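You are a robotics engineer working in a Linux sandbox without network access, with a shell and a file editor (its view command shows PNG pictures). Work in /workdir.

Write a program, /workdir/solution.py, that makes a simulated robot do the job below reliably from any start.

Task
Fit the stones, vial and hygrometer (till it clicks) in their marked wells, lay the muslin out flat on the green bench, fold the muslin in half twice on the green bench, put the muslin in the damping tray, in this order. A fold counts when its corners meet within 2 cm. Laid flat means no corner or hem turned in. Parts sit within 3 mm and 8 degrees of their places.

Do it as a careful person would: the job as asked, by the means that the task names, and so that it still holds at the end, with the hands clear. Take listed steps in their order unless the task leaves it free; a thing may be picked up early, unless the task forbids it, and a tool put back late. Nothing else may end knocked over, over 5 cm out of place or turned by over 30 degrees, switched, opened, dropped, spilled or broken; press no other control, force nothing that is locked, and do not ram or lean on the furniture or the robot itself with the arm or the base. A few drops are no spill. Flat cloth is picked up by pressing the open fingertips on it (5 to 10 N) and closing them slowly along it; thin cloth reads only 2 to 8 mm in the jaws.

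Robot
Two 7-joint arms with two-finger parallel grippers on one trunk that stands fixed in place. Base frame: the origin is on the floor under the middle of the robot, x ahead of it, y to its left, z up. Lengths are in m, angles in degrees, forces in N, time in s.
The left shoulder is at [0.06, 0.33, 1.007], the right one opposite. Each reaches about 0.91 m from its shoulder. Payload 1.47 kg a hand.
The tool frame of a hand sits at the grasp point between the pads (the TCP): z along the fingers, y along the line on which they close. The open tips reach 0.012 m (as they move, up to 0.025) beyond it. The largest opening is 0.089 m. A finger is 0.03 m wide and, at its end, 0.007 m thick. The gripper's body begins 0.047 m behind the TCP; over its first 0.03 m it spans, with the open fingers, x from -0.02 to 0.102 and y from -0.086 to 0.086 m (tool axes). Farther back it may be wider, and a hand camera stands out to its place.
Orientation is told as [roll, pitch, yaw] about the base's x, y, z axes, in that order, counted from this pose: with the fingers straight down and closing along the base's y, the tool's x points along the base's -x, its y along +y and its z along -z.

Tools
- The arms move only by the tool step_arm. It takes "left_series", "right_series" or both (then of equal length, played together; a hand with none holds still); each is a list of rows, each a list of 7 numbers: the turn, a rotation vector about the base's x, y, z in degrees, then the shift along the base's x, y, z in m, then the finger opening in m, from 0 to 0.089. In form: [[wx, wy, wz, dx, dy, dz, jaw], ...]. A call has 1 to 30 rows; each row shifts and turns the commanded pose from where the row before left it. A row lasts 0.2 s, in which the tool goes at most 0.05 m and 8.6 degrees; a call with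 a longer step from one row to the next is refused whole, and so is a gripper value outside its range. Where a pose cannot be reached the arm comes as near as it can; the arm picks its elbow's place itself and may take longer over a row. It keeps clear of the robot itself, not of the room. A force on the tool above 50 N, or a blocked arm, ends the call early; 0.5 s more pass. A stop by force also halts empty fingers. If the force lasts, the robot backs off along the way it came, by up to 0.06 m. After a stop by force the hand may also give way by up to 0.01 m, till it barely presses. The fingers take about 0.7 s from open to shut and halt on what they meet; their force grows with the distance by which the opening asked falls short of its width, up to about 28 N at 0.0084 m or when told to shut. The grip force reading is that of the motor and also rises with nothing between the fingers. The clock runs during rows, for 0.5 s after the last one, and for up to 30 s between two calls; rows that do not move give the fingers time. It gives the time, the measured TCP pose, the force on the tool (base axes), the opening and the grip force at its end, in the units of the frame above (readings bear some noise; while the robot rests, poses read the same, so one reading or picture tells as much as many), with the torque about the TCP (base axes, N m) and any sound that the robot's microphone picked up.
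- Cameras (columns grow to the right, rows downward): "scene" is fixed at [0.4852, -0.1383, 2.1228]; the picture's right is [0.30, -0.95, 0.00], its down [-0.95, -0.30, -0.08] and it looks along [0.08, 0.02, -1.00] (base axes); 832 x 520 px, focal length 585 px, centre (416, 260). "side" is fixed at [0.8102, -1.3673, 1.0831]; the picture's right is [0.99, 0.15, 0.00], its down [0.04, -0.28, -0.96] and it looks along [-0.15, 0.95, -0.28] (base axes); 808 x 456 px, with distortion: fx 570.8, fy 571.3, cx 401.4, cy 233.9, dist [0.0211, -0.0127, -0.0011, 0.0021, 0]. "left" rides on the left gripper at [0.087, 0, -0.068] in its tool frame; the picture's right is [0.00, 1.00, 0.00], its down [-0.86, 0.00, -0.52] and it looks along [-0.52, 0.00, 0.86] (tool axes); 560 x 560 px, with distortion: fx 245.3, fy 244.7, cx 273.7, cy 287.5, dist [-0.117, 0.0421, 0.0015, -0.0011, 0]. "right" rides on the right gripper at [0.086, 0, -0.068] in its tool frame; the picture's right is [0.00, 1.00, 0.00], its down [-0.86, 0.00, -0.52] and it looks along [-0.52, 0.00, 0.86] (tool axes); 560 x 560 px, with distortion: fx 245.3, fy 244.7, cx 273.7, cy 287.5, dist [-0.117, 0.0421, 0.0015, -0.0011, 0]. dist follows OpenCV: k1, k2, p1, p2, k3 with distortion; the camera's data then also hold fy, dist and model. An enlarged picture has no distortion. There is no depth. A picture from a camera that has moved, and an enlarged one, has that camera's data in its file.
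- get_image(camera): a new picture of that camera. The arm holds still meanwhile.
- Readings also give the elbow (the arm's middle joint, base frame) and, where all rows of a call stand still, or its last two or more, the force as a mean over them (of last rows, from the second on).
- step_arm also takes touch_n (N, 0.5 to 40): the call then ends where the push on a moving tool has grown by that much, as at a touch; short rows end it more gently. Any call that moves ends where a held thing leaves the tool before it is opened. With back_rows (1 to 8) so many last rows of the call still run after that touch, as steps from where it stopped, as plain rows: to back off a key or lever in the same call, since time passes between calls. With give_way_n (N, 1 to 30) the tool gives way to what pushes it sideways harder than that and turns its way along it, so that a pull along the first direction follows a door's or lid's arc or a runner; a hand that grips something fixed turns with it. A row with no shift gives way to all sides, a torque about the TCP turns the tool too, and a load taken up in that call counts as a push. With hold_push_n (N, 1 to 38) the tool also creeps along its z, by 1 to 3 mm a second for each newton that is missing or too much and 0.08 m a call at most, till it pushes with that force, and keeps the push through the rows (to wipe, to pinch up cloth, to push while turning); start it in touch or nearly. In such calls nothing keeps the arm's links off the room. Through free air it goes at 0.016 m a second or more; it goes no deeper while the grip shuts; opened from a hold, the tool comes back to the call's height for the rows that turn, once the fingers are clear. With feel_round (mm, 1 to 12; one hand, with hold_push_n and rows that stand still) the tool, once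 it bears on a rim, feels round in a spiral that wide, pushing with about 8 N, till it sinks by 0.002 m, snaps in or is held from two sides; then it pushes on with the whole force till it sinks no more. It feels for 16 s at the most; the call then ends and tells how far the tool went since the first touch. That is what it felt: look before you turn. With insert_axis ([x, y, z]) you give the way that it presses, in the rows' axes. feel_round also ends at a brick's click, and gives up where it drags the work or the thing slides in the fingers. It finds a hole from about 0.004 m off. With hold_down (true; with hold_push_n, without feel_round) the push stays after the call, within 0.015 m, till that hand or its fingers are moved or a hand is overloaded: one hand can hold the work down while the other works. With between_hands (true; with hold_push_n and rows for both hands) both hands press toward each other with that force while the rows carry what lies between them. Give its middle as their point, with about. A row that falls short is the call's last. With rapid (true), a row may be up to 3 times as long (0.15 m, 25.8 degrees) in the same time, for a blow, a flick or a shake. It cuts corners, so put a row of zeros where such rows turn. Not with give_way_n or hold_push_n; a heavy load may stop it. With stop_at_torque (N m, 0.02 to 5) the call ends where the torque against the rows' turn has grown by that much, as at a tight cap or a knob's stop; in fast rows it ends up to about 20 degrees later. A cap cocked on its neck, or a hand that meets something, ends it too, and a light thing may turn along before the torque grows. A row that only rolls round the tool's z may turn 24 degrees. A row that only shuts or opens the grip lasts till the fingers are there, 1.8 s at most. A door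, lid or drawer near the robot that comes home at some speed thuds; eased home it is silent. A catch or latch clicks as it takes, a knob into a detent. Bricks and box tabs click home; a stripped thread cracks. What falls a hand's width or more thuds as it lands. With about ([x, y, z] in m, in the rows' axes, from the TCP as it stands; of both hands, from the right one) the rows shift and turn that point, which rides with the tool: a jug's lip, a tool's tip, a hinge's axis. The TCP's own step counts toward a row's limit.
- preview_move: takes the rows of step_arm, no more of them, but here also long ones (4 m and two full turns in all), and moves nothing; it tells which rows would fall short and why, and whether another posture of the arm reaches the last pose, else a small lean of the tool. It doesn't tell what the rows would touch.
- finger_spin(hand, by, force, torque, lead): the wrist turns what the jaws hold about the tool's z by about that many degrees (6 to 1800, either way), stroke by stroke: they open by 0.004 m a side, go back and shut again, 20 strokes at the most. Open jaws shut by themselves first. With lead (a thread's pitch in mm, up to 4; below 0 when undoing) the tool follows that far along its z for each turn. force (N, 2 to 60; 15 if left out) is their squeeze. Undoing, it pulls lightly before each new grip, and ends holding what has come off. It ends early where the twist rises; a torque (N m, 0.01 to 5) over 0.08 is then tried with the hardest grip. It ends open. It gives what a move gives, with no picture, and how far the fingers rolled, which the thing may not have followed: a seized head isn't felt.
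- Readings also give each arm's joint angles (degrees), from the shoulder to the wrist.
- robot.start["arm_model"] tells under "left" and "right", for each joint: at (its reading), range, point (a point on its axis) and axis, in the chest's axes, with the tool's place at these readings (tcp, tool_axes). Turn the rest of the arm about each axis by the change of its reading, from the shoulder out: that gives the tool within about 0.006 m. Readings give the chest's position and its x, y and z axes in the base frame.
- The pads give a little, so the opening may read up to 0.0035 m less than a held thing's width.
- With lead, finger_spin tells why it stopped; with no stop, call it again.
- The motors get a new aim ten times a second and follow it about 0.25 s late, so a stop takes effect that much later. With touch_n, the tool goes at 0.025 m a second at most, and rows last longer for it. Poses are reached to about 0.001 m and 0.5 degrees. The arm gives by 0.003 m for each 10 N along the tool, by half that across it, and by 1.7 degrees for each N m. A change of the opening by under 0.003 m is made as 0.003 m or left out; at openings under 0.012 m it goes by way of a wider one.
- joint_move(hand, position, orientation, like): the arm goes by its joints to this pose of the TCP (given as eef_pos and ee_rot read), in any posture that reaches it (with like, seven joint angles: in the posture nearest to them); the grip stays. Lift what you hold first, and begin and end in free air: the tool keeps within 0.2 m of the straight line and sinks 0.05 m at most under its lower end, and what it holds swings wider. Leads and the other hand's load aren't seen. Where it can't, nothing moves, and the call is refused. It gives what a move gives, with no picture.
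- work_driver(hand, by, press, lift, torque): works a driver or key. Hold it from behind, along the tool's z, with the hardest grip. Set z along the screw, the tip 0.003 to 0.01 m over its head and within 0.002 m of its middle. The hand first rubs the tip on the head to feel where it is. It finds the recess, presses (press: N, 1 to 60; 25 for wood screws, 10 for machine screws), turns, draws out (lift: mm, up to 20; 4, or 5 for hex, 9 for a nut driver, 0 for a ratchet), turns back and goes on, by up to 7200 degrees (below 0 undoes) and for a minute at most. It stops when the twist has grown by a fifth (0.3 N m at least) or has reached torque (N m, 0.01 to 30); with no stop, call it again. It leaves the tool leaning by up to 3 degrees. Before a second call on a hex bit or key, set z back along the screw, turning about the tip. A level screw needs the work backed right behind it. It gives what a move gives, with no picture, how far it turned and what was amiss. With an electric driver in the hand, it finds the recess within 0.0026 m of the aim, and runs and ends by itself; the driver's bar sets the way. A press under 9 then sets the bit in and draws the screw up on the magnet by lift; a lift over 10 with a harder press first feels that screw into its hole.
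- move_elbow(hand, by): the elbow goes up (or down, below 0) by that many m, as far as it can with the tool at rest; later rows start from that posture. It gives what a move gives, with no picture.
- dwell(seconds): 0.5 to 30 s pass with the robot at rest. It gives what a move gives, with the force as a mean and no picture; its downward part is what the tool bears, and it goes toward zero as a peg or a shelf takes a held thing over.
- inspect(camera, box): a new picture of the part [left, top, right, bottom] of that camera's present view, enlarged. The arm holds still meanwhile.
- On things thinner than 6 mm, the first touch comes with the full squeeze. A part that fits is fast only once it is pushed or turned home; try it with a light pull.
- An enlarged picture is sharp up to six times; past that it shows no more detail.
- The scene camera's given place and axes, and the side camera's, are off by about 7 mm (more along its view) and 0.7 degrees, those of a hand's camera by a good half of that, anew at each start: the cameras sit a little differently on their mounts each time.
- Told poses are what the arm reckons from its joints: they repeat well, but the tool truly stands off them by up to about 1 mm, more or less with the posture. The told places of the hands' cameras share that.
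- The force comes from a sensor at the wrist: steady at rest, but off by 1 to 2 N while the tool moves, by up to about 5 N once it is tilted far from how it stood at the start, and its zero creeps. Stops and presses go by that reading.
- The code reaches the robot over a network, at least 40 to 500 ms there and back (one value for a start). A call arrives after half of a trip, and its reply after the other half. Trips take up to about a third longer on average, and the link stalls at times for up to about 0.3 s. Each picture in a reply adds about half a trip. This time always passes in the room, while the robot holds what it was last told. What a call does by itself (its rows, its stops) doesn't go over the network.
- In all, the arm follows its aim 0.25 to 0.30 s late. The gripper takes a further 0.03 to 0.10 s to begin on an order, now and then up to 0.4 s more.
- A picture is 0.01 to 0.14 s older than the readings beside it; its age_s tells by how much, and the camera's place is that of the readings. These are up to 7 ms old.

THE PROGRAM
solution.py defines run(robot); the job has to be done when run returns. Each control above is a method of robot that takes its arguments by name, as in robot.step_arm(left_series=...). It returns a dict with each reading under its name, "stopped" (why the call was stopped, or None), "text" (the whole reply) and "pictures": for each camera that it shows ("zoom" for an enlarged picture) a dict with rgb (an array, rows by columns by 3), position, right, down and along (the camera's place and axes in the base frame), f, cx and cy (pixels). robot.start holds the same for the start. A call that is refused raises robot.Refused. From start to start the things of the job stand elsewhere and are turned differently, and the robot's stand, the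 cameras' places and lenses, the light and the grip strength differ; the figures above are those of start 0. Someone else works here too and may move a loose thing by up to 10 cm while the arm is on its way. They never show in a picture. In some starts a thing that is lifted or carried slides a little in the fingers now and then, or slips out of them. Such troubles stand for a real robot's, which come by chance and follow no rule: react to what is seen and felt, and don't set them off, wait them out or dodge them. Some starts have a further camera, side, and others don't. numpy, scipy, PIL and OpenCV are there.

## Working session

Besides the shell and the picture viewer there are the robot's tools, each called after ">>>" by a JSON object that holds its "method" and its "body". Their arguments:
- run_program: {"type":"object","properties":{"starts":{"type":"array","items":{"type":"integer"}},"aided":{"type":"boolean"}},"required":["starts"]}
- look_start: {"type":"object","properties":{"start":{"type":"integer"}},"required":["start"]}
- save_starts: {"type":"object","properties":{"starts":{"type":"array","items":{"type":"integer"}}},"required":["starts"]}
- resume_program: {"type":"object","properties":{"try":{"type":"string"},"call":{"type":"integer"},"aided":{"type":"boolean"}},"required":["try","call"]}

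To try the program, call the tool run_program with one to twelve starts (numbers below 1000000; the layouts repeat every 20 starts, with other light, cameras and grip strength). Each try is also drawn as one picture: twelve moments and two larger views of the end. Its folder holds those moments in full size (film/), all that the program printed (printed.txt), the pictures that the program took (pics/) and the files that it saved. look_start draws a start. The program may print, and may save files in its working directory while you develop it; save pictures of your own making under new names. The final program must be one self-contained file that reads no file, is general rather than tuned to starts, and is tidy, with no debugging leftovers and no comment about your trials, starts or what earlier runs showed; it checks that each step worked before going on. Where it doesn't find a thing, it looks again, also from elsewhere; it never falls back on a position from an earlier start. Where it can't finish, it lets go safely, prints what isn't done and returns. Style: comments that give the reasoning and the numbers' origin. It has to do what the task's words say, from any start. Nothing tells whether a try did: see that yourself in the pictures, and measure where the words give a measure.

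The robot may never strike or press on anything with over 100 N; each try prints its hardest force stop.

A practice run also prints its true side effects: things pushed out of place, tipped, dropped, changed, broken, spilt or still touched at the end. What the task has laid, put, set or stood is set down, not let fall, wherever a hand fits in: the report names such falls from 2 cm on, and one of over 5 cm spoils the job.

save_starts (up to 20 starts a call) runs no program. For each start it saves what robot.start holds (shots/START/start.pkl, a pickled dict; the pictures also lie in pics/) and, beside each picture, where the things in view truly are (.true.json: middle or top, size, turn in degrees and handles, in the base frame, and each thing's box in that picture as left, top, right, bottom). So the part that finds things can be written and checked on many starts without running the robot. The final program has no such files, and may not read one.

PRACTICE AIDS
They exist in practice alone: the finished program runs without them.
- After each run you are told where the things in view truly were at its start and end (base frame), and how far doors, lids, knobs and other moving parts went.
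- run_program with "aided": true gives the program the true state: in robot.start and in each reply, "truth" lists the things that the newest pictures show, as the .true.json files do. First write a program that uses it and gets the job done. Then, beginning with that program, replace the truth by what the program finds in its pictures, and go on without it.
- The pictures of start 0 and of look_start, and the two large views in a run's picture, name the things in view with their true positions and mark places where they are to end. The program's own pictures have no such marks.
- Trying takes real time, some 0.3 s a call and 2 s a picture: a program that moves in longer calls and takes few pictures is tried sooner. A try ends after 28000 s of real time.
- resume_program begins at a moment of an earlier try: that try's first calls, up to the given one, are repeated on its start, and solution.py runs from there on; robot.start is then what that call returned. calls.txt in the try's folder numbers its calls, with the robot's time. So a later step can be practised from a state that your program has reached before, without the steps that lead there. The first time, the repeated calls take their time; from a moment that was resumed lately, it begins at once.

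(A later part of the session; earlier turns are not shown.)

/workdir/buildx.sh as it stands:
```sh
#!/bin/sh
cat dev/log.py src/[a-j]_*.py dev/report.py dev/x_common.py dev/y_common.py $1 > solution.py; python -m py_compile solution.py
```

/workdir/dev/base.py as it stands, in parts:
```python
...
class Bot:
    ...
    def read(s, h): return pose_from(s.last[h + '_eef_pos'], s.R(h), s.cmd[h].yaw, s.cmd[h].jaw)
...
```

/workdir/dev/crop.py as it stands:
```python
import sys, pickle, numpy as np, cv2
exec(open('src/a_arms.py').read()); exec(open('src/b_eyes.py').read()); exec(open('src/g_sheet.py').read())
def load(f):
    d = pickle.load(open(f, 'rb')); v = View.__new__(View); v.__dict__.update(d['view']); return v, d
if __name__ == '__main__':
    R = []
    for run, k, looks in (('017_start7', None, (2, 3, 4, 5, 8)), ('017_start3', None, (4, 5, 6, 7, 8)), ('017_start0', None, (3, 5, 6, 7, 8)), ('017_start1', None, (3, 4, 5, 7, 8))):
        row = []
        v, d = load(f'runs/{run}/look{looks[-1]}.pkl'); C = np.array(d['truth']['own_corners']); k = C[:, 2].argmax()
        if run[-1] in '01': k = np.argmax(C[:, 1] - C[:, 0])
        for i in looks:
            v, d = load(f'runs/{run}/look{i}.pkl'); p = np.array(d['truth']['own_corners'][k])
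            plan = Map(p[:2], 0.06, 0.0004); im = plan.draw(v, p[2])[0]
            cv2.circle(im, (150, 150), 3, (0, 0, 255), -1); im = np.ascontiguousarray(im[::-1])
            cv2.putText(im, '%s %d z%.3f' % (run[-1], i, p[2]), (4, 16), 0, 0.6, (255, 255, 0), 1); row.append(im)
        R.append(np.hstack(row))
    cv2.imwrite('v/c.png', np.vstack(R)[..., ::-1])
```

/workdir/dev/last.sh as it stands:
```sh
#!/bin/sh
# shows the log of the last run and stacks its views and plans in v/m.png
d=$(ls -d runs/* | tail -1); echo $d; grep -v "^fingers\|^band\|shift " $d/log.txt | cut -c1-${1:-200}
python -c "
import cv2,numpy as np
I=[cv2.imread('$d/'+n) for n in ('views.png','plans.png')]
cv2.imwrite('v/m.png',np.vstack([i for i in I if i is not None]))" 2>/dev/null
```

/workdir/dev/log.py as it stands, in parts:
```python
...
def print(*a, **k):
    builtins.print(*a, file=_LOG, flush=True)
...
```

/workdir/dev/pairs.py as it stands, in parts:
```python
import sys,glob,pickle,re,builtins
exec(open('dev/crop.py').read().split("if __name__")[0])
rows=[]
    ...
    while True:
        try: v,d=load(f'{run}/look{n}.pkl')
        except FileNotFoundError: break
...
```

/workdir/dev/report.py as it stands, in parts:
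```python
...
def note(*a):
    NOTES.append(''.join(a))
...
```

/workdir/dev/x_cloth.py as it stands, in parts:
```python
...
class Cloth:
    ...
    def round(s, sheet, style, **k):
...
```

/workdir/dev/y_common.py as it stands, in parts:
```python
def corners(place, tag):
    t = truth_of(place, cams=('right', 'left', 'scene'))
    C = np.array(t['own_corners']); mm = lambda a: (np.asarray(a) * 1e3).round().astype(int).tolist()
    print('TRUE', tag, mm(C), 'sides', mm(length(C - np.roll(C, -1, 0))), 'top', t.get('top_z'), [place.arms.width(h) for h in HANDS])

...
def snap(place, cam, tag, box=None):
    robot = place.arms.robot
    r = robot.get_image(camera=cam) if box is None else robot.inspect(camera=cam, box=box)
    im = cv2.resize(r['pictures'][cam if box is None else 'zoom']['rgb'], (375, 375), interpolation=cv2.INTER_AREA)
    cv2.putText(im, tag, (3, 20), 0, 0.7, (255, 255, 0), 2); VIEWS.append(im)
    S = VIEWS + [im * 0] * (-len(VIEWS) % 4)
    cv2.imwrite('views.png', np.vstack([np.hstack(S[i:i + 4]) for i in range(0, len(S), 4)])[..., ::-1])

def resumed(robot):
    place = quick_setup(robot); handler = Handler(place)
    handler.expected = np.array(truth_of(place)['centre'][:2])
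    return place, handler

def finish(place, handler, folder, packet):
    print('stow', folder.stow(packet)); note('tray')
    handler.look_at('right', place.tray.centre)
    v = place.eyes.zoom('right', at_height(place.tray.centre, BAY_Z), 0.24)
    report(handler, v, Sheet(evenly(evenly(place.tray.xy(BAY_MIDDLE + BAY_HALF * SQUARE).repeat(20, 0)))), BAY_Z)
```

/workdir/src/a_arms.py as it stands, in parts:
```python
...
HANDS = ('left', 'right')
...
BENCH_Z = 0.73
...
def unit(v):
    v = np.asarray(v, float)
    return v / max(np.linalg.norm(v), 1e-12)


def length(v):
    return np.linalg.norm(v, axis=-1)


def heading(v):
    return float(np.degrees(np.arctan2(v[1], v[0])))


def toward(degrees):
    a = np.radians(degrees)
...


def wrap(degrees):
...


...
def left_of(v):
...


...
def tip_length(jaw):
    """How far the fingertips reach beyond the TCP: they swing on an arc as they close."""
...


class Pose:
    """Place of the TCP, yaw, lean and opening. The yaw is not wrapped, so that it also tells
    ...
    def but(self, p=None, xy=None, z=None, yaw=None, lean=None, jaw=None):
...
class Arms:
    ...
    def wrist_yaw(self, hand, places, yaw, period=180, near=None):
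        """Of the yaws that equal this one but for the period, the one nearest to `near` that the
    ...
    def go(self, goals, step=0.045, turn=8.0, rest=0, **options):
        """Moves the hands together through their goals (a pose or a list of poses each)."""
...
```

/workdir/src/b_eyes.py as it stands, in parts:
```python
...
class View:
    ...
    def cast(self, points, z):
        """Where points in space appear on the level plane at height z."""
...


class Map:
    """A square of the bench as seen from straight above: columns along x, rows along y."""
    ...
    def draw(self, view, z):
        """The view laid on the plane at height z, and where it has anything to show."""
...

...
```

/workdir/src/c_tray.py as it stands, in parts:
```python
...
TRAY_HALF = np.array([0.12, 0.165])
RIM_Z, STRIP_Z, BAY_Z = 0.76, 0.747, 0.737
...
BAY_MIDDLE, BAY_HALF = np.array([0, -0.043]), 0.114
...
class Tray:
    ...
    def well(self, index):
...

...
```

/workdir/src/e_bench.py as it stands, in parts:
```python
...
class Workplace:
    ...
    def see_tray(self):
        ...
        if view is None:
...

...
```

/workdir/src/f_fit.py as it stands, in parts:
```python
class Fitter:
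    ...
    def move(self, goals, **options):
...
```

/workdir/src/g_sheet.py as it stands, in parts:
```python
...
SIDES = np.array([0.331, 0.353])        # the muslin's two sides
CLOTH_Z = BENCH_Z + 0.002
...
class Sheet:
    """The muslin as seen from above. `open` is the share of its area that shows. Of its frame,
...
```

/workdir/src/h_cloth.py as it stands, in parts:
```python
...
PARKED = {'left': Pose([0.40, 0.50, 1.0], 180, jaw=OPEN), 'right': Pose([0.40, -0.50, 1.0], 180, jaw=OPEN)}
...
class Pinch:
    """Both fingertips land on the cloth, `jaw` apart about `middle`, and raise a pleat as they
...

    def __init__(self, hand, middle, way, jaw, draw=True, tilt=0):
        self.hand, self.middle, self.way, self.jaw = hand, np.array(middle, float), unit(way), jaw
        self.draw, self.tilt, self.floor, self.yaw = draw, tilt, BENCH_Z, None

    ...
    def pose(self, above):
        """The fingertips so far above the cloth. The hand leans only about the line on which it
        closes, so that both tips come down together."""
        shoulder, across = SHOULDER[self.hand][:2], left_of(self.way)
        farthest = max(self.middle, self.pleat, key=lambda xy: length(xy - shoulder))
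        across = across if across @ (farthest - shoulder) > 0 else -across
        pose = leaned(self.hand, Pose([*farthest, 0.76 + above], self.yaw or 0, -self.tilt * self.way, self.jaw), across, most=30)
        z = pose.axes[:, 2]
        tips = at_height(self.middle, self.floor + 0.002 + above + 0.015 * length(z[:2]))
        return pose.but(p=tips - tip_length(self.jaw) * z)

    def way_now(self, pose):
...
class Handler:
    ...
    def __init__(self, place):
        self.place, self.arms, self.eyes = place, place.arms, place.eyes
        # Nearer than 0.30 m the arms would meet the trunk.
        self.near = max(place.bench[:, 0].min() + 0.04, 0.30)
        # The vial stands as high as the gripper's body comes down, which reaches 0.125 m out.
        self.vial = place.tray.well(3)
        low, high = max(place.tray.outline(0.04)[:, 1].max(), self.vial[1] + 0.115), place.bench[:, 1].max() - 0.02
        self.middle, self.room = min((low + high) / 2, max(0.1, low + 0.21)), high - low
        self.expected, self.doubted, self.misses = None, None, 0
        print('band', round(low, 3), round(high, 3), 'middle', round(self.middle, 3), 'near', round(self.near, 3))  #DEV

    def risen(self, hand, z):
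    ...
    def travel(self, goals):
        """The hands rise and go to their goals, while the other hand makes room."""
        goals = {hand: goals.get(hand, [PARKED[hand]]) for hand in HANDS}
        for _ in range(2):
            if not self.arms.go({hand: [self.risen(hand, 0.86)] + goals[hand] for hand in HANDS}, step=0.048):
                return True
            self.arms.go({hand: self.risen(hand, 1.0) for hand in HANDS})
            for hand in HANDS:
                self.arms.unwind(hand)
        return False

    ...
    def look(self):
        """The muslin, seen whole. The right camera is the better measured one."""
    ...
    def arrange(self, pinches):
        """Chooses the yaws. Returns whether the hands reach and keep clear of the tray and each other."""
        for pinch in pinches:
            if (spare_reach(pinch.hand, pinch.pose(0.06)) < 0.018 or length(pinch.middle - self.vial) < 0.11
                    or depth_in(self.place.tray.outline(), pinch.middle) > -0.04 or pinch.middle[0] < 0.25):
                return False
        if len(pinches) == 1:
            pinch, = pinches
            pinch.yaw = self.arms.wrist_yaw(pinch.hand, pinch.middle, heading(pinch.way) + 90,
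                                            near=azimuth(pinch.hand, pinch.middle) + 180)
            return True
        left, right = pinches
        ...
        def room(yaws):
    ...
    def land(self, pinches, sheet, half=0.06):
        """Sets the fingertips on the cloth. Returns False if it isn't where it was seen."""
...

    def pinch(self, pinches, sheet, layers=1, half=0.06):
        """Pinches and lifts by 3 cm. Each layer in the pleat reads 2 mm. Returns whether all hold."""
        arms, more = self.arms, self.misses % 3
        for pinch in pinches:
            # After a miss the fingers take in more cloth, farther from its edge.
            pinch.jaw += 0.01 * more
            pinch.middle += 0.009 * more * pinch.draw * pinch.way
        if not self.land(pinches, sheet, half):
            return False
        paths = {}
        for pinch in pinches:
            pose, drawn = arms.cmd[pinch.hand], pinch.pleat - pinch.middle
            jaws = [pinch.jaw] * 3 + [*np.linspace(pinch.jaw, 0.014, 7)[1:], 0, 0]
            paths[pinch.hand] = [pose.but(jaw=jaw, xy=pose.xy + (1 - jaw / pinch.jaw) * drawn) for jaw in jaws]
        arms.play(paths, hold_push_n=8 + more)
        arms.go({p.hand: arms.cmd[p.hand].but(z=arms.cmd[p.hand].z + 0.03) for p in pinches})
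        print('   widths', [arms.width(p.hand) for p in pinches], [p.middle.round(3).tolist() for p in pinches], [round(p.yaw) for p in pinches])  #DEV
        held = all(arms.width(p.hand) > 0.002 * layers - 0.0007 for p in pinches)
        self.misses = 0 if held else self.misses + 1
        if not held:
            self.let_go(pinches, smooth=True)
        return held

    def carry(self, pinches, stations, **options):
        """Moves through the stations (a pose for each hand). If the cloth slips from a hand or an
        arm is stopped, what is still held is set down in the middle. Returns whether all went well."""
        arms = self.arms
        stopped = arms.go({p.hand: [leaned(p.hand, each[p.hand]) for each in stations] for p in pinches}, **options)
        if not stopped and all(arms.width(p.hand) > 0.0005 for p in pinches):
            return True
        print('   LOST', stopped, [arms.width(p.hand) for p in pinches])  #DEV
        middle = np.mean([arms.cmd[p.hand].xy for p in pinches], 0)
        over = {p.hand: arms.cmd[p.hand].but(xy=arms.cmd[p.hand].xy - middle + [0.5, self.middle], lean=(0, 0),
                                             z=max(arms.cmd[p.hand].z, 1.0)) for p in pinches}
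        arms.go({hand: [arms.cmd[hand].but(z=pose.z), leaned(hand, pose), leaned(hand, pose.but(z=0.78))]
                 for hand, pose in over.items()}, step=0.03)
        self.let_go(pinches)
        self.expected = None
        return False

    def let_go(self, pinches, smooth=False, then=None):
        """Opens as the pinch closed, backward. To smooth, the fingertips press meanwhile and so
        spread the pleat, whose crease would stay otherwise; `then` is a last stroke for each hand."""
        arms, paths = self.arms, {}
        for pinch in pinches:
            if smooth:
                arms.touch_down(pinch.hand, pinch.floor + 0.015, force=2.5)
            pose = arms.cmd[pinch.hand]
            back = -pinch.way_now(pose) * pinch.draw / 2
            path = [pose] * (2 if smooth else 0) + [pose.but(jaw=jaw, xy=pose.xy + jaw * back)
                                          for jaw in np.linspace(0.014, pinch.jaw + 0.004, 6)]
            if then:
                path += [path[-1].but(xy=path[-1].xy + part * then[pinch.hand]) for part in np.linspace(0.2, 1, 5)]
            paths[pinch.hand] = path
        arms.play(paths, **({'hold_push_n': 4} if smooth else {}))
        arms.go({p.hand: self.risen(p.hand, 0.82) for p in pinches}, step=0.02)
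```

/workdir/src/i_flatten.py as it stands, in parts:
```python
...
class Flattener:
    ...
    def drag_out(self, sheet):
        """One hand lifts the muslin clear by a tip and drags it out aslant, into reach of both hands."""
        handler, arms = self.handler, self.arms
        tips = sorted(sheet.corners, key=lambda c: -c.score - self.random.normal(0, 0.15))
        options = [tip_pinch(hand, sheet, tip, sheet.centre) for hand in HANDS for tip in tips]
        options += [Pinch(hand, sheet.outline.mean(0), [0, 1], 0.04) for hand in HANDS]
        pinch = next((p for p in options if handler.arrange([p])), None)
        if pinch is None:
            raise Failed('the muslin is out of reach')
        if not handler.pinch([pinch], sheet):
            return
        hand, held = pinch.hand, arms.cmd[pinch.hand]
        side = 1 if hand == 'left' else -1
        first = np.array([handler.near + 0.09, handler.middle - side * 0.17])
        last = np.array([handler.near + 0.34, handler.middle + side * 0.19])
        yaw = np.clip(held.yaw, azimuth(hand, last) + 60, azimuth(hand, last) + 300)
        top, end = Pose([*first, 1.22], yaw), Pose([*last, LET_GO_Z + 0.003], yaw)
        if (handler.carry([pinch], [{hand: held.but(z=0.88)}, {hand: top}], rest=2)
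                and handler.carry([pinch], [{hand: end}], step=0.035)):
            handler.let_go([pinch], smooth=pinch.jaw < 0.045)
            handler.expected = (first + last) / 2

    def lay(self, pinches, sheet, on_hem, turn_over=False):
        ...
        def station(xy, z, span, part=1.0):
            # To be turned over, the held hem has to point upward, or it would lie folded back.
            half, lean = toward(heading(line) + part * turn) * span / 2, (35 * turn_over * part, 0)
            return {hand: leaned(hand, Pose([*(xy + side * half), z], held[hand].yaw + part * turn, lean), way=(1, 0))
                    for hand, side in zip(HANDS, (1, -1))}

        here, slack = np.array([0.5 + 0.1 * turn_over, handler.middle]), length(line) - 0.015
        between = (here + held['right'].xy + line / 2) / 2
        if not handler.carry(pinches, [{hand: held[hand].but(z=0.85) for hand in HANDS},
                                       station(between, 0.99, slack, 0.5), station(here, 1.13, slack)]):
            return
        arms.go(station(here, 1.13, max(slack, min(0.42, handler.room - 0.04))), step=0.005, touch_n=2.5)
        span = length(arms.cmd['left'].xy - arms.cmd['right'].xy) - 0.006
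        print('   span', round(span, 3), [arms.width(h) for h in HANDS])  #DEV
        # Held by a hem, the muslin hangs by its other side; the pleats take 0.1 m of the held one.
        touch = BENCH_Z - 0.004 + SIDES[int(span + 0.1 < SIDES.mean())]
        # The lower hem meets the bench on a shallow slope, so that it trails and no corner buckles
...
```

View /workdir/v/m1.png

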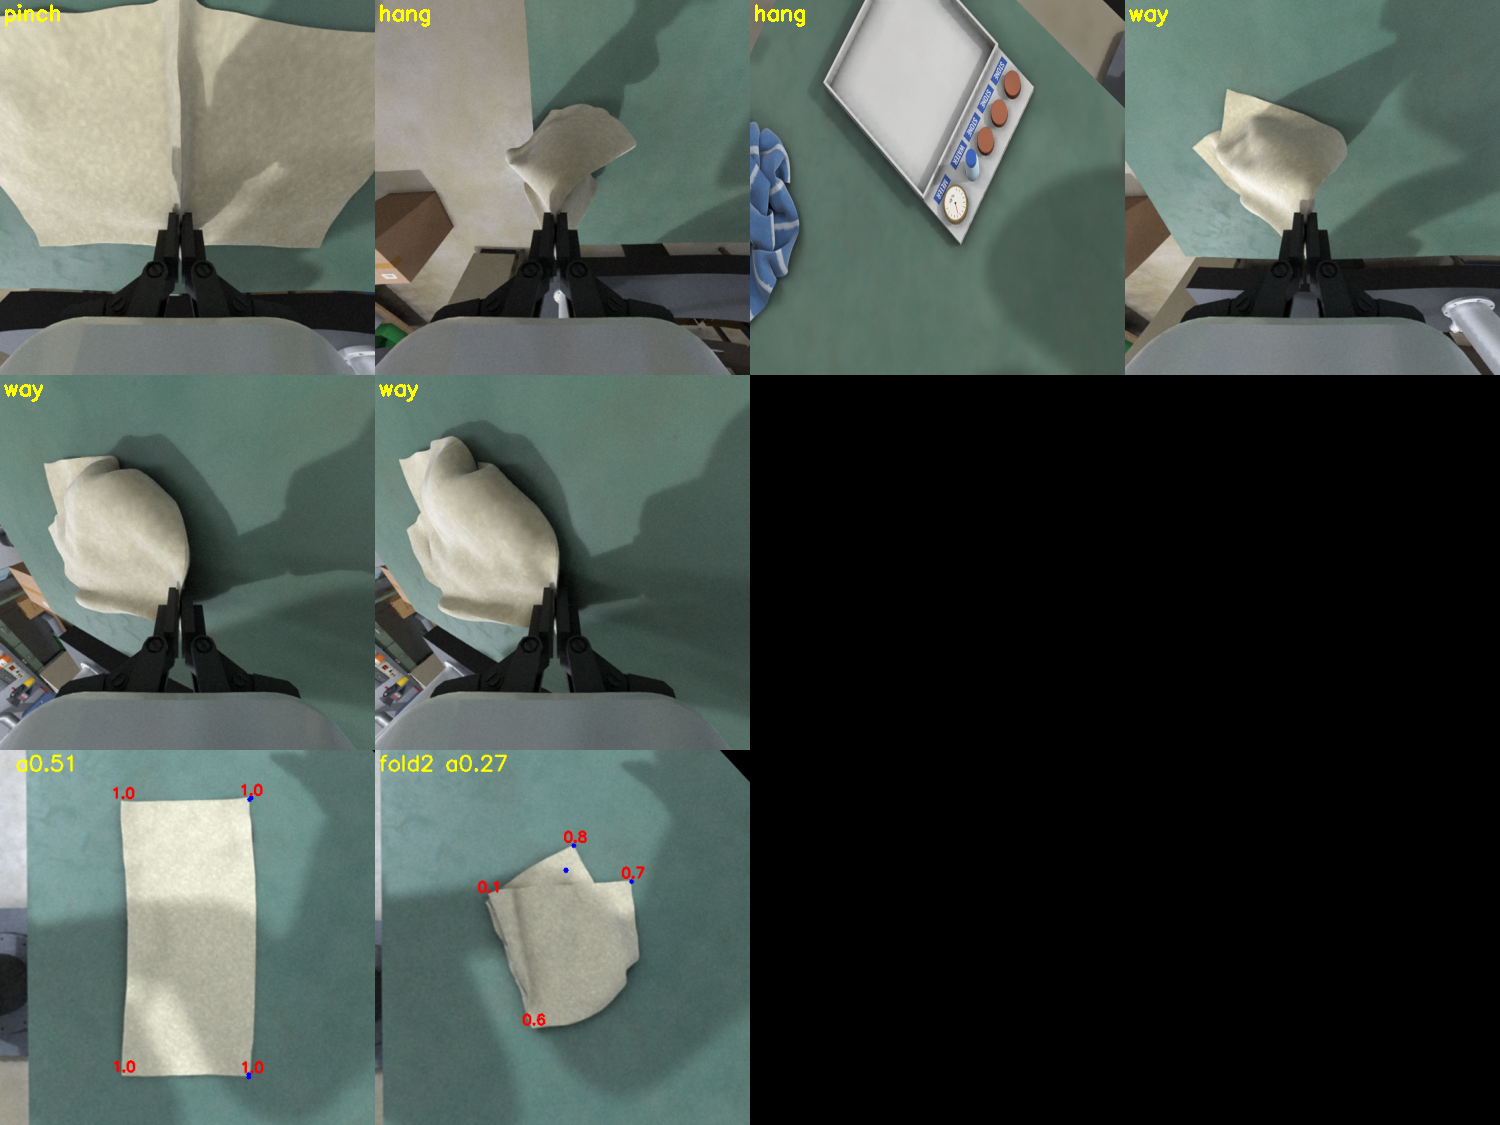

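View /workdir/v/m.png

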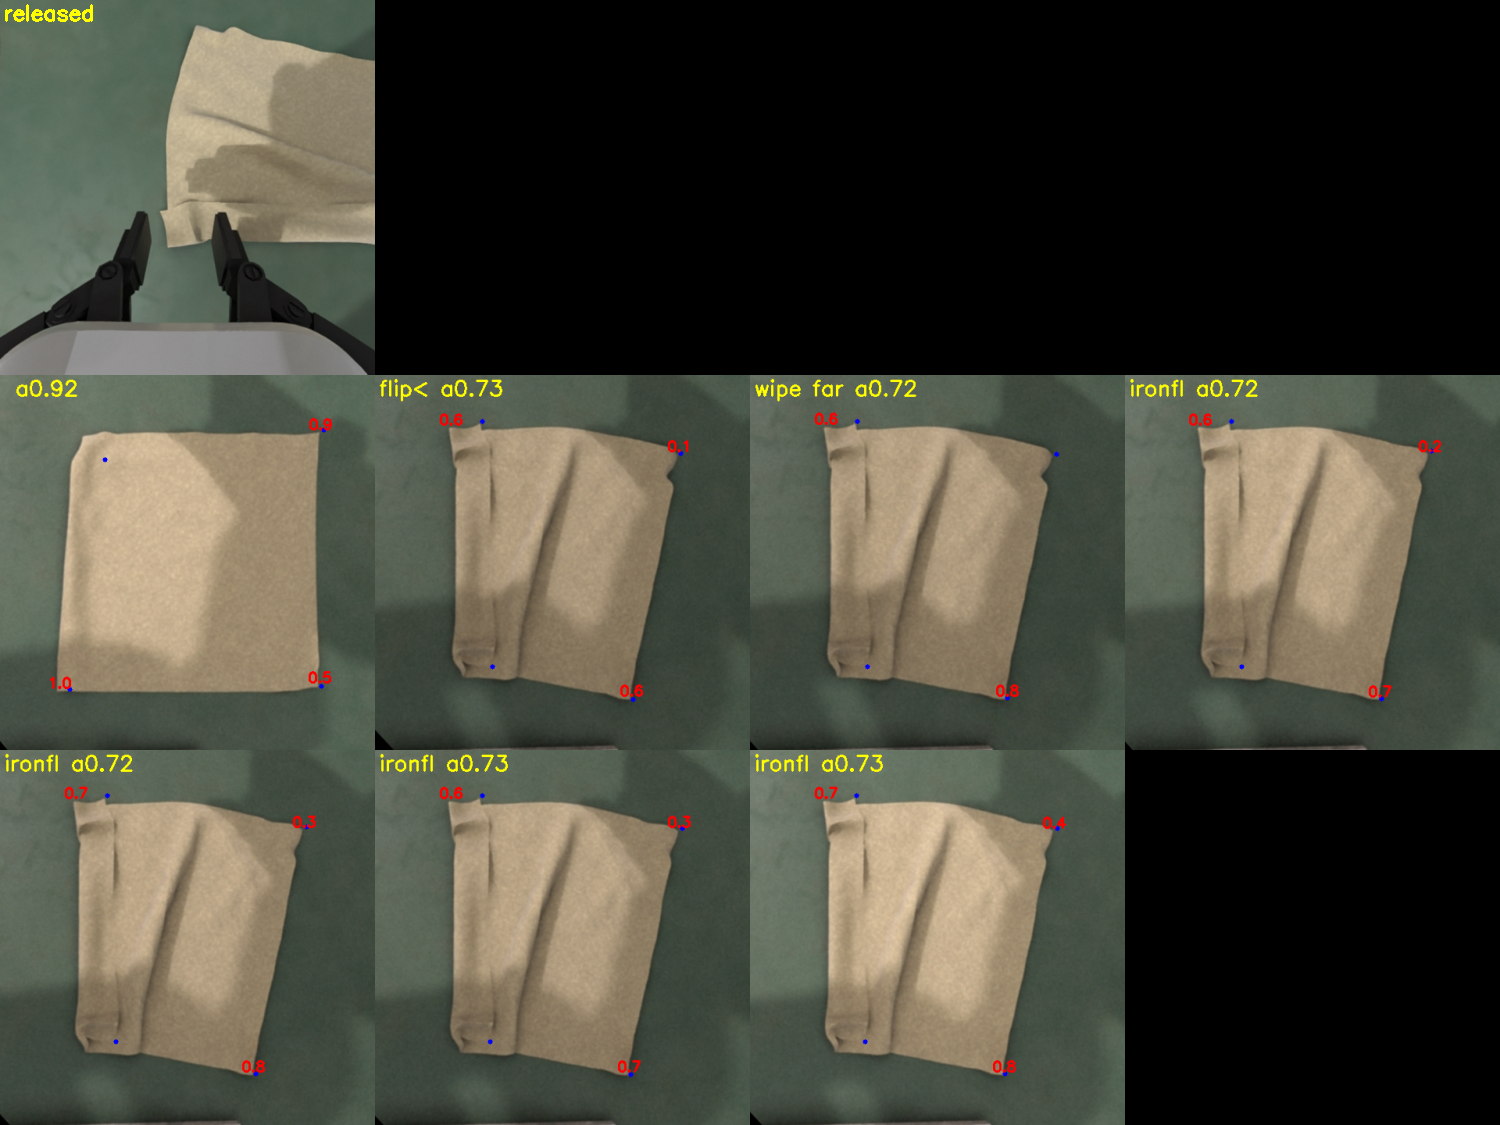

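```bash
cd /workdir; cat > dev/source.py <<'E'
import sys,glob,pickle,re
exec(open('dev/crop.py').read().split("if __name__")[0])
for run in sorted(sum((glob.glob(a) for a in sys.argv[1:]),[])):
    hist=[[] for _ in range(4)]; n=0; P=None
    for l in open(run+'/log.txt'):
        if l.startswith('LOOK'):
            n=int(l.split()[1]); v,d=load(f'{run}/look{n}.pkl')
            if 'own_corners' not in d['truth']: break
            C=np.array(d['truth']['own_corners']); P=np.array([v.cast(p,CLOTH_Z) for p in C])[:,:2]; s=Sheet(d['outline'])
            if s.open>0.88:
                out=[]
                for k in range(4):
                    j=length(s.frame-P[k]).argmin()
                    out.append('%2d%s[%s]'%(1e3*length(s.frame[j]-P[k]),'^' if C[k,2]>0.737 else ' ',' '.join(hist[k])))
                print(run[5:].replace('_start',':'),n,'  '.join(out)); break
        m=re.match(r'   widths (\[.*?\]) (\[\[.*?\]\])',l)
        if m and P is not None:
            for w,p in zip(eval(m.group(1)),eval(m.group(2))):
                for k in range(4):
                    dd=length(C[k,:2]-p)
                    if dd<0.075: hist[k].append('%d:%d'%(n,dd*1e3))
E
python dev/source.py 'runs/02[02]_*'
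```

```text
020:100 4  9 [3:31]  10 [2:35]   5 [1:66]  36 [1:32 2:21 3:16]
020:101 14 19 [2:35 3:35 4:36 5:37 6:33 8:26 11:24]  47 [7:65 8:31 11:50 13:18]  11 [1:73 2:56 3:41 4:28 9:28 10:29 12:37 13:51]   6 [1:36 3:34 4:35 7:36 9:26 10:26]
020:105 5  2 [1:70 2:60 4:30]  10 [1:62]   5 []  32 [2:38 3:37 4:35]
020:106 5  3 [2:51 3:39 4:29]   3 [2:37]   3 [1:35 3:33]   7 [1:24 4:31]
020:107 4  6 []  19 [2:60 3:20]   4 [1:45 3:26]   5 [1:40 2:52]
020:108 18  4 [2:36 3:33 4:35 7:34 9:67 10:26 11:37 12:35 13:35 14:59 16:35 17:29]   7 [5:49 7:36 14:26 15:34 17:30]   6 [5:36 6:57 8:60 9:27 10:34 11:35 12:35 14:35 15:56]   8 [2:44 3:47 4:50 6:70 8:19]
020:109 9 28 [2:35 3:37]  58 [2:63 4:41 5:18 6:19 7:21 8:11]   5 [1:47 5:35 6:34 7:28 8:28]   4^[1:19 2:38 3:28 4:31]
020:113 9 28 []   6^[6:29 7:29]   2 [1:58 5:38 7:29 8:29]  47 [1:28 5:46 6:73 8:55]
022:300 4  6 []   4 [3:26]   8 [1:59 2:33 3:32]  15 [1:43 2:16]
022:301 15  6 [3:55 4:43 6:44 8:72]  22 [3:28 5:50 6:43 8:20 11:30 12:38 14:29]   7 [1:73 3:45 5:27 8:28 9:29 13:29 14:31]  62 [1:37 4:41 5:30 6:36 7:13 10:27 11:43 12:47 13:49]
022:302 5  1 []   4 [4:30]   4 [1:60 4:31]  26^[1:3 2:20 3:9]
022:303 8  8 [2:64 4:44 5:24 6:30]  24 [2:30 3:31 7:14]  25 [1:53 5:57 7:9]  11^[1:31 2:43 3:43 4:39 5:41 6:41]
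022:304 6  6^[2:58 5:58]   3 [1:66 3:58 4:30 5:35]   9 [3:43 5:32]  23 [3:28 4:17]
022:305 11  1 [1:33 3:56 7:30 8:13]   2^[2:30 3:4 5:52 6:15 9:43 10:26]   8 [3:40 8:29 9:32 10:31]   2 [3:28 5:30 6:38 10:68]
022:306 7  2 [2:48 4:64 6:32]   8 [2:27 3:28 4:44 6:29]  51 [1:29 3:32 5:31]  55 [1:23 2:9 5:9]
022:307 7 23 [1:44 3:58]  20 [1:69 2:30 3:65 4:60 5:61]   9 [4:29 5:32 6:32]   6^[4:72 6:23]
022:308 9  7 [3:70 4:48 5:71 7:35 8:32]   6 [1:58 3:37 4:32]   5 [3:36 4:31]  11 [3:56 4:34 5:38 6:28 8:27]
022:309 5  2 [2:63 3:27 4:30]   1 [4:30]   7 [1:34 2:21 3:37]   9 [1:43]
022:310 5  3 [2:33 4:34]  19 [2:29 3:32 4:29]   3 []  13 [1:35 2:46 3:38]
022:311 5  7 [3:74]  56 [2:60 3:72]  40 [1:51 3:28 4:30]  16 [1:28 2:32 4:27]
```

```bash
cd /workdir; python - <<'E'
p='src/h_cloth.py'; s=open(p).read()
s=s.replace("jaw, draw=True, tilt=0):","jaw, draw=True, lean=(0, 0)):").replace("self.draw, self.tilt, self.floor, self.yaw = draw, tilt, BENCH_Z, None","self.draw, self.lean, self.floor, self.yaw = draw, lean, BENCH_Z, None")
s=s.replace("-self.tilt * self.way, self.jaw)","self.lean, self.jaw)")
s=s.replace("        self.expected, self.doubted, self.misses = None, None, 0\n","        self.expected, self.doubted, self.misses, self.holding = None, None, 0, []\n")
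s=s.replace('''        """The hands rise and go to their goals, while the other hand makes room."""
        goals = {hand: goals.get(hand, [PARKED[hand]]) for hand in HANDS}
        for _ in range(2):
            if not self.arms.go({hand: [self.risen(hand, 0.86)] + goals[hand] for hand in HANDS}, step=0.048):
                return True
            self.arms.go({hand: self.risen(hand, 1.0) for hand in HANDS})
            for hand in HANDS:
''','''        """The hands rise and go to their goals. A hand without one makes room, unless it holds the cloth."""
        free = [hand for hand in HANDS if all(pinch.hand != hand for pinch in self.holding)]
        goals = {hand: goals.get(hand, [PARKED[hand]]) for hand in free}
        for _ in range(2):
            if not self.arms.go({hand: [self.risen(hand, 0.86)] + goals[hand] for hand in free}, step=0.048):
                return True
            self.arms.go({hand: self.risen(hand, 1.0) for hand in free})
            for hand in free:
''')
s=s.replace('''        for pinch in pinches:
            shift = self.shift_seen''','''        for pinch in pinches if sheet else []:
            shift = self.shift_seen''')
s=s.replace('''        """Pinches and lifts by 3 cm. Each layer in the pleat reads 2 mm. Returns whether all hold."""''','''        """Pinches and lifts by 3 cm. Returns whether all hold; if not, all that is held is let go."""''')
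s=s.replace("def pinch(self, pinches, sheet, layers=1, half=0.06):","def pinch(self, pinches, sheet, least=0.0013, half=0.06):")
s=s.replace('''        if not self.land(pinches, sheet, half):
            return False
''','''        if not self.land(pinches, sheet, half):
            self.let_go(smooth=True)
            return False
''')
s=s.replace('''        held = all(arms.width(p.hand) > 0.002 * layers - 0.0007 for p in pinches)
        self.misses = 0 if held else self.misses + 1
        if not held:
            self.let_go(pinches, smooth=True)
''','''        held = all(arms.width(p.hand) > least for p in pinches)
        self.misses, self.holding = 0 if held else self.misses + 1, self.holding + pinches
        if not held:
            self.let_go(smooth=True)
''')
s=s.replace("def carry(self, pinches, stations, **options):","def carry(self, stations, **options):").replace('''Returns whether all went well."""
        arms = self.arms
''','''Returns whether all went well."""
        arms, pinches = self.arms, self.holding
''').replace("        self.let_go(pinches)\n        self.expected","        self.let_go()\n        self.expected")
s=s.replace("def let_go(self, pinches, smooth=False, then=None):","def let_go(self, smooth=False, then=None):").replace('''        arms, paths = self.arms, {}
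        for pinch in pinches:
            if smooth:''','''        arms, paths, pinches, self.holding = self.arms, {}, self.holding, []
        if not pinches:
            return
        for pinch in pinches:
            if smooth:''')
open(p,'w').write(s)
p='src/i_flatten.py'; s=open(p).read()
s=s.replace("carry([pinch], ","carry(").replace("carry(pinches, ","carry(").replace("let_go([pinch], ","let_go(").replace("let_go(pinches, ","let_go(").replace("tilt=2)","lean=-1.0 * inward)")
open(p,'w').write(s)
E
cat > src/j_fold.py <<'E'


# ---------------------------------------------------------------- folding the muslin

def middles_of(sheet):
    """The middles of the sheet's near, right, far and left side."""
    middles = (sheet.frame + np.roll(sheet.frame, -1, 0)) / 2
    return np.roll(middles, -np.argmin(middles[:2, 0] - middles[2:, 0]) if 0 else -np.argmin(middles[:, 0]), 0)


class Folder:
    """The muslin is pinched at both ends of its middle line and lifted, so that the halves hang side
    by side with their corners together, and is then laid down doubled. No corner is touched."""

    def __init__(self, handler):
        self.handler, self.arms, self.place = handler, handler.arms, handler.place

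    def drape(self, turn, end, ahead, way, over):
        """Lifts the held cloth to the height `over`, turns it and takes it along `ahead` to `end`.
        The way's stations are (distance from the end, height, backward lean of the fingers)."""
        held = {p.hand: self.arms.cmd[p.hand].but(lean=p.lean) for p in self.handler.holding}
        middle, start = np.mean([pose.xy for pose in held.values()], 0), end - way[0][0] * ahead

        def station(xy, z, angle=turn, lean=0):
            rotation = toward(np.array([angle, angle + 90]))
            return {hand: Pose([*(xy + (pose.xy - middle) @ rotation), z], pose.yaw + angle, pose.lean @ rotation - lean * ahead)
                    for hand, pose in held.items()}

        parts = np.linspace(0, 1, 2 + int(abs(turn) / 15))
        aloft = [station(middle + part * (start - middle), over, part * turn) for part in parts]
        return (self.handler.carry(aloft + [station(start, way[0][1])], step=0.03, turn=6, rest=4)
                and self.handler.carry([station(end - back * ahead, z, lean=lean) for back, z, lean in way[1:]], step=0.025))

    def lay_doubled(self, hanging):
        """Lays the hanging halves down toward the robot. Their hems meet the bench on a slope of 1 in 6,
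        so that they trail and no corner buckles under. At the end the fingers lean back by 25 degrees,
        for the fold to fall onto its side. Returns the folded sheet as seen then, or None."""
        handler, cmd, touch = self.handler, self.arms.cmd, BENCH_Z + hanging
        end, ahead = np.array([handler.near + 0.09, handler.middle]), np.array([-1.0, 0])
        way = [(0.33, touch + 0.01, 0), (0.15, touch - 0.02, 0), (0.035, BENCH_Z + 0.05, 25), (0, BENCH_Z + 0.034, 25)]
        if not self.drape(wrap(90 - heading(cmd['left'].xy - cmd['right'].xy)), end, ahead, way, touch + 0.045):
            return None
        for pinch in handler.holding:
            # The finger that lies on the fold is the one to move.
            pinch.draw, pinch.way = True, pinch.way * np.sign(pinch.way_now(cmd[pinch.hand]) @ ahead)
        handler.let_go()
        handler.expected = end - hanging / 2 * ahead
        return handler.look()

    def take_sheet(self, sheet):
        """Pinches the middles of the side hems. Returns the length that will hang, or None."""
        near, right, far, left = middles_of(sheet)
        line = unit(left - right)
        pinches = [Pinch(hand, xy, left_of(line), 0.045, draw=False)
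                   for hand, xy in zip(HANDS, (left - 0.018 * line, right + 0.018 * line))]
        if self.handler.arrange(pinches) and self.handler.pinch(pinches, sheet):
            return length(far - near) / 2

    def take_strip(self, strip):
        """On two loose layers the fingers may slide the top one alone. So the right hand first lifts
        the folded edge, which raises a ridge in both, and the left hand takes that ridge's open end.
        The hands lean apart, to make room for the right one's camera."""
        near, right, far, left = middles_of(strip)
        line = unit(far - near)
        first = Pinch('right', near + 0.022 * line, left_of(line), 0.045, draw=False, lean=20 * line)
        second = Pinch('left', far - 0.028 * line, left_of(line), 0.045, draw=False, lean=-15 * line)
        planned = first.middle.copy()
        if not (self.handler.arrange([first]) and self.handler.arrange([second])):
            return None
        first.yaw = second.yaw = 180 + heading(line)
        if self.handler.pinch([first], strip, half=0.12):
            second.middle += first.middle - planned
            if self.handler.pinch([second], None):
                return length(left - right) / 2

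    def halved(self, sheet, size):
        """Whether the sheet is the rectangle of this size. Layers that miss each other by 14 mm
        make it 7 mm wider; a layer that is turned under or rumpled makes it smaller or uneven."""
        excess = sheet.size.T - np.sort(size)
        print('   excess', (excess * 1e3).round().tolist())  #DEV
        return excess.max() < 0.03 and excess.min() > -0.03 and sheet.dent < 0.02

    def fold(self, sheet, take):
        """Returns the folded sheet, or None. A missed pinch is tried again while the sheet keeps its shape."""
        for _ in range(3):
            hanging = take(sheet)
            if hanging:
                return self.lay_doubled(hanging)
            before, sheet = sheet, self.handler.look()
            if abs(sheet.size - before.size).max() > 0.01:
                return None
        return None

    def fold_twice(self, sheet):
        """Returns the muslin folded in four, or None if a fold didn't come out true."""
        near, right, far, left = middles_of(sheet)
        depth, width = SIDES if length(left - right) > length(far - near) else SIDES[::-1]
        note('fold1')  #DEV
        strip = self.fold(sheet, self.take_sheet)
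        if strip is None or not self.halved(strip, [depth / 2, width]):
            return None
        note('fold2')  #DEV
        packet = self.fold(strip, self.take_strip)
        return packet if packet is not None and self.halved(packet, SIDES / 2) else None

    def stow(self, packet):
        """Hangs the packet from its last fold, which holds all four layers, and draws it over the
        tray's rim into the bay: the rim strokes the loose corners back, so that none buckles under."""
        handler, place = self.handler, self.place
        place.see_tray()
        for _ in range(3):
            near, _, far, _ = middles_of(packet)
            across = far - near
            pinch = Pinch('right', near + 0.029 * unit(across), across, 0.042)
            if handler.arrange([pinch]) and handler.pinch([pinch], packet, 0.0022):
                break
            packet = handler.look()
        else:
            return False
        # The way runs along the row of wells, so that it passes neither them nor the vial.
        tray = place.tray
        bay = tray.xy(BAY_MIDDLE)
        ahead = tray.frame[0] * np.sign(tray.frame[0] @ toward(-135))
        hanging = length(across) - length(pinch.pleat - near)
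        touch, end = BENCH_Z + hanging + tip_length(0), bay + (hanging - length(across) / 2) * ahead
        outside = (end - bay) @ ahead + TRAY_HALF[0] + 0.04
        way = [(outside, touch + 0.022, 0), (outside - 0.05, touch + 0.02, 0), (0.01, BAY_Z + 0.055, 0), (0, BAY_Z + 0.04, 0)]
        pose = self.arms.cmd['right']
        yaw = self.arms.wrist_yaw('right', [end, end - outside * ahead], pose.yaw + heading(-ahead) - heading(across), 360)
        if not self.drape(yaw - pose.yaw, end, ahead, way, touch + 0.13):
            return False
        pinch.floor = BAY_Z
        handler.let_go(smooth=True)
        return True
E
sed -i 's/-np.argmin(middles\[:2, 0\] - middles\[2:, 0\]) if 0 else //' src/j_fold.py
cat > dev/y3.py <<'E'

ROUNDS = 5
def run(robot):
    import traceback
    try:
        place, handler = resumed(robot)
        arms = place.arms; folder = Folder(handler); sheet = handler.look()
        carry, pinch = handler.carry, handler.pinch
        def hooked(stations, **o):
            r = carry(stations, **o); corners(place, 'carried'); snap(place, 'right', 'carried'); return r
        def pinched(*a, **o):
            r = pinch(*a, **o); corners(place, 'pinched'); snap(place, 'right', 'pinched'); return r
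        handler.carry, handler.pinch = hooked, pinched
        note('fold2')
        packet = folder.fold(sheet, folder.take_strip)
        finish(place, handler, folder, packet)
    except Exception:
        print(traceback.format_exc())
E
./buildx.sh dev/y3.py
```

```text
(no output)
```

>>> {"method": "resume_program", "body": {"try": "022_start300", "call": 265, "aided": true}}

```text
start 300: the program ran to its end; ended at 551 s after 58 calls; force stops 0; side effects: none; picture: runs/028_start300/film.png
truly, at the start (base frame, m): damping tray middle [0.473, -0.455, 0.745], turned -3.0 degrees; clay stone middle [0.413, -0.562, 0.749], turned 177.0 degrees; clay stone middle [0.416, -0.494, 0.749], turned 177.0 degrees; clay stone middle [0.419, -0.427, 0.749], turned 177.0 degrees; water vial middle [0.528, -0.458, 0.774], turned 177.0 degrees; hygrometer middle [0.523, -0.558, 0.748], turned -3.0 degrees; muslin middle [0.637, 0.291, 0.752], its own corners [[0.654, 0.315, 0.734], [0.727, 0.339, 0.746], [0.583, 0.263, 0.768], [0.489, 0.279, 0.734]], 21% lying open; green bench top [0.68, -0.18, 0.73], turned -90.0 degrees; damper top [0.471, -0.498, 0.737], turned -3.0 degrees
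truly, at the end (base frame, m): damping tray middle [0.473, -0.455, 0.745], turned -3.0 degrees; clay stone middle [0.471, -0.324, 0.749], turned 177.0 degrees; clay stone middle [0.428, -0.321, 0.749], turned -176.0 degrees; clay stone middle [0.383, -0.32, 0.749], turned 177.0 degrees; water vial middle [0.514, -0.326, 0.774], turned 177.0 degrees; hygrometer middle [0.567, -0.329, 0.748], turned -3.0 degrees; muslin middle [0.496, -0.492, 0.744], its own corners [[0.553, -0.409, 0.741], [0.559, -0.419, 0.741], [0.583, -0.404, 0.738], [0.589, -0.444, 0.738]], 24% lying open; green bench top [0.68, -0.18, 0.73], turned -90.0 degrees; damper top [0.471, -0.498, 0.737], turned -3.0 degrees
```

```bash
cd /workdir; dev/last.sh
```

```text
runs/028_start300
LOOK 1  t449 a0.51 0.5 size [167, 167, 353, 354] gaps [1, 6, 7, 0] dent 4 true [3, 4, 352, 355, 355, 358]
   widths [0.0019] [[0.426, 0.089]] [181]
TRUE pinched [[547, -81, 731], [550, -79, 731], [553, 267, 731], [551, 263, 732]] sides [4, 346, 5, 344] top 0.775 [0.0866, 0.0019]
   widths [0.0027] [[0.543, 0.091]] [181]
TRUE pinched [[576, -47, 731], [576, -47, 731], [578, 243, 731], [578, 230, 731]] sides [0, 290, 13, 277] top 0.785 [0.0027, 0.0019]
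TRUE carried [[774, 165, 739], [774, 167, 742], [742, 188, 731], [732, 188, 751]] sides [4, 40, 22, 49] top 0.915 [0.0027, 0.0019]
TRUE carried [[579, 181, 733], [577, 177, 732], [587, 193, 731], [560, 199, 733]] sides [5, 19, 28, 26] top 0.764 [0.003, 0.0023]
LOOK 2 fold2 t510 a0.27 0.27 size [163, 191, 178, 188] gaps [6, 5, 10, 2] dent 1 true [5, 14, 19, 26, 27, 28]
   fit 198 0.93 0.29
   widths [0.003] [[0.441, 0.097]] [274]
TRUE pinched [[583, 185, 733], [582, 181, 732], [593, 198, 731], [567, 202, 733]] sides [4, 20, 26, 23] top 0.777 [0.0889, 0.003]
TRUE carried [[638, -421, 755], [641, -432, 749], [648, -418, 731], [593, -457, 746]] sides [13, 24, 69, 58] top 0.902 [0.0889, 0.003]
TRUE carried [[554, -410, 741], [559, -420, 742], [583, -404, 738], [589, -444, 738]] sides [11, 29, 40, 49] top 0.771 [0.0889, 0.003]
stow True
LOOK 3 tray t551 a0.44 0.24 size [228, 228, 228, 228] gaps [1, 1, 1, 1] dent 0 true [12, 28, 31, 39, 40, 50]
```

View /workdir/v/m.png

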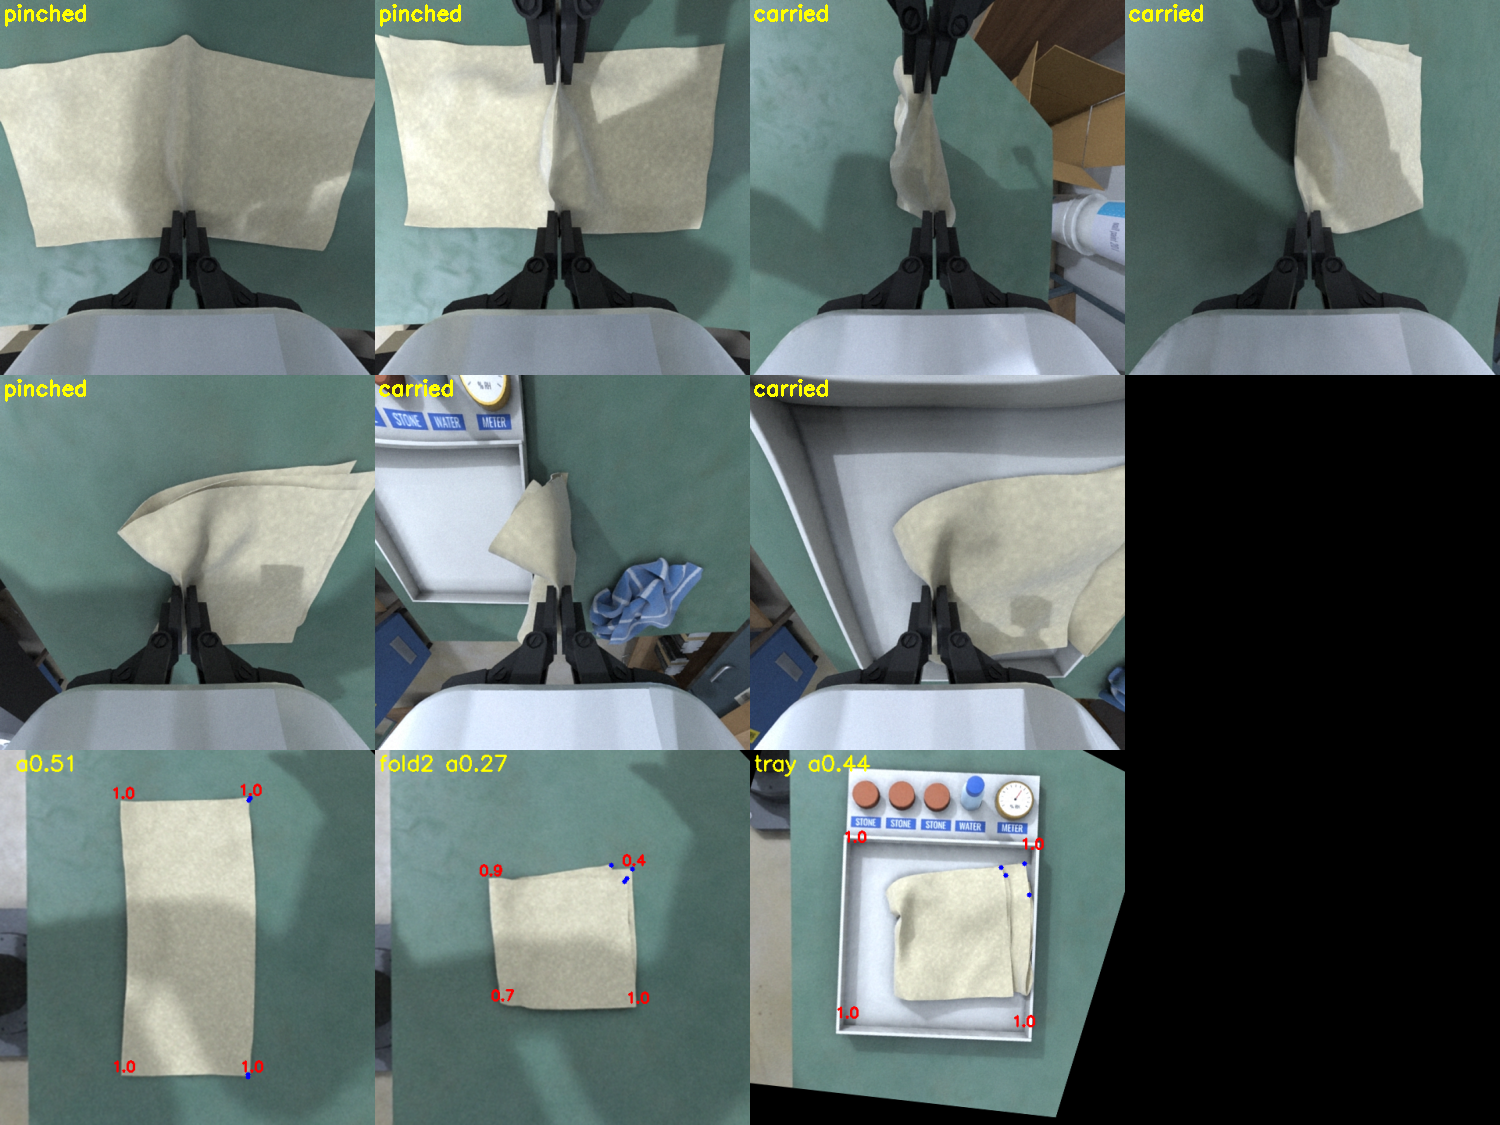

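```bash
cd /workdir; grep "shift" runs/028_start300/log.txt; python - <<'E'
import pickle,numpy as np,cv2,glob
exec(open('dev/crop.py').read().split("if __name__")[0])
v,d=load('runs/028_start300/look2.pkl'); print(d['truth']); s=Sheet(d['outline']); print(s.frame.round(3))
a=np.ascontiguousarray(Map(s.centre,0.125,0.0005).draw(v,0.733)[0][::-1,:,::-1])
F=sorted(glob.glob('runs/028_start300/pics/*zoom*.png')); print(F[-5:])
cv2.imwrite('v/m.png',np.hstack([a]+[cv2.resize(cv2.imread(f),(500,500)) for f in F[-2:]]))
E
```

```text
   shift right [-2.  0.] 0.85
   shift right [0. 0.] 0.99
{'name': 'muslin', 'centre': [0.503, 0.103, 0.734], 'corners': [[0.592, 0.015, 0.74], [0.591, 0.193, 0.731], [0.41, 0.177, 0.749], [0.422, 0.022, 0.741]], 'top_z': 0.749, 'own_corners': [[0.584, 0.181, 0.733], [0.581, 0.177, 0.732], [0.591, 0.193, 0.731], [0.564, 0.198, 0.733]], 'lies_open': 0.27}
[[0.404 0.176]
 [0.42  0.014]
 [0.598 0.012]
 [0.59  0.203]]
['runs/028_start300/pics/318_zoom.png', 'runs/028_start300/pics/320_zoom.png', 'runs/028_start300/pics/346_zoom.png', 'runs/028_start300/pics/350_zoom.png', 'runs/028_start300/pics/370_zoom.png']
```

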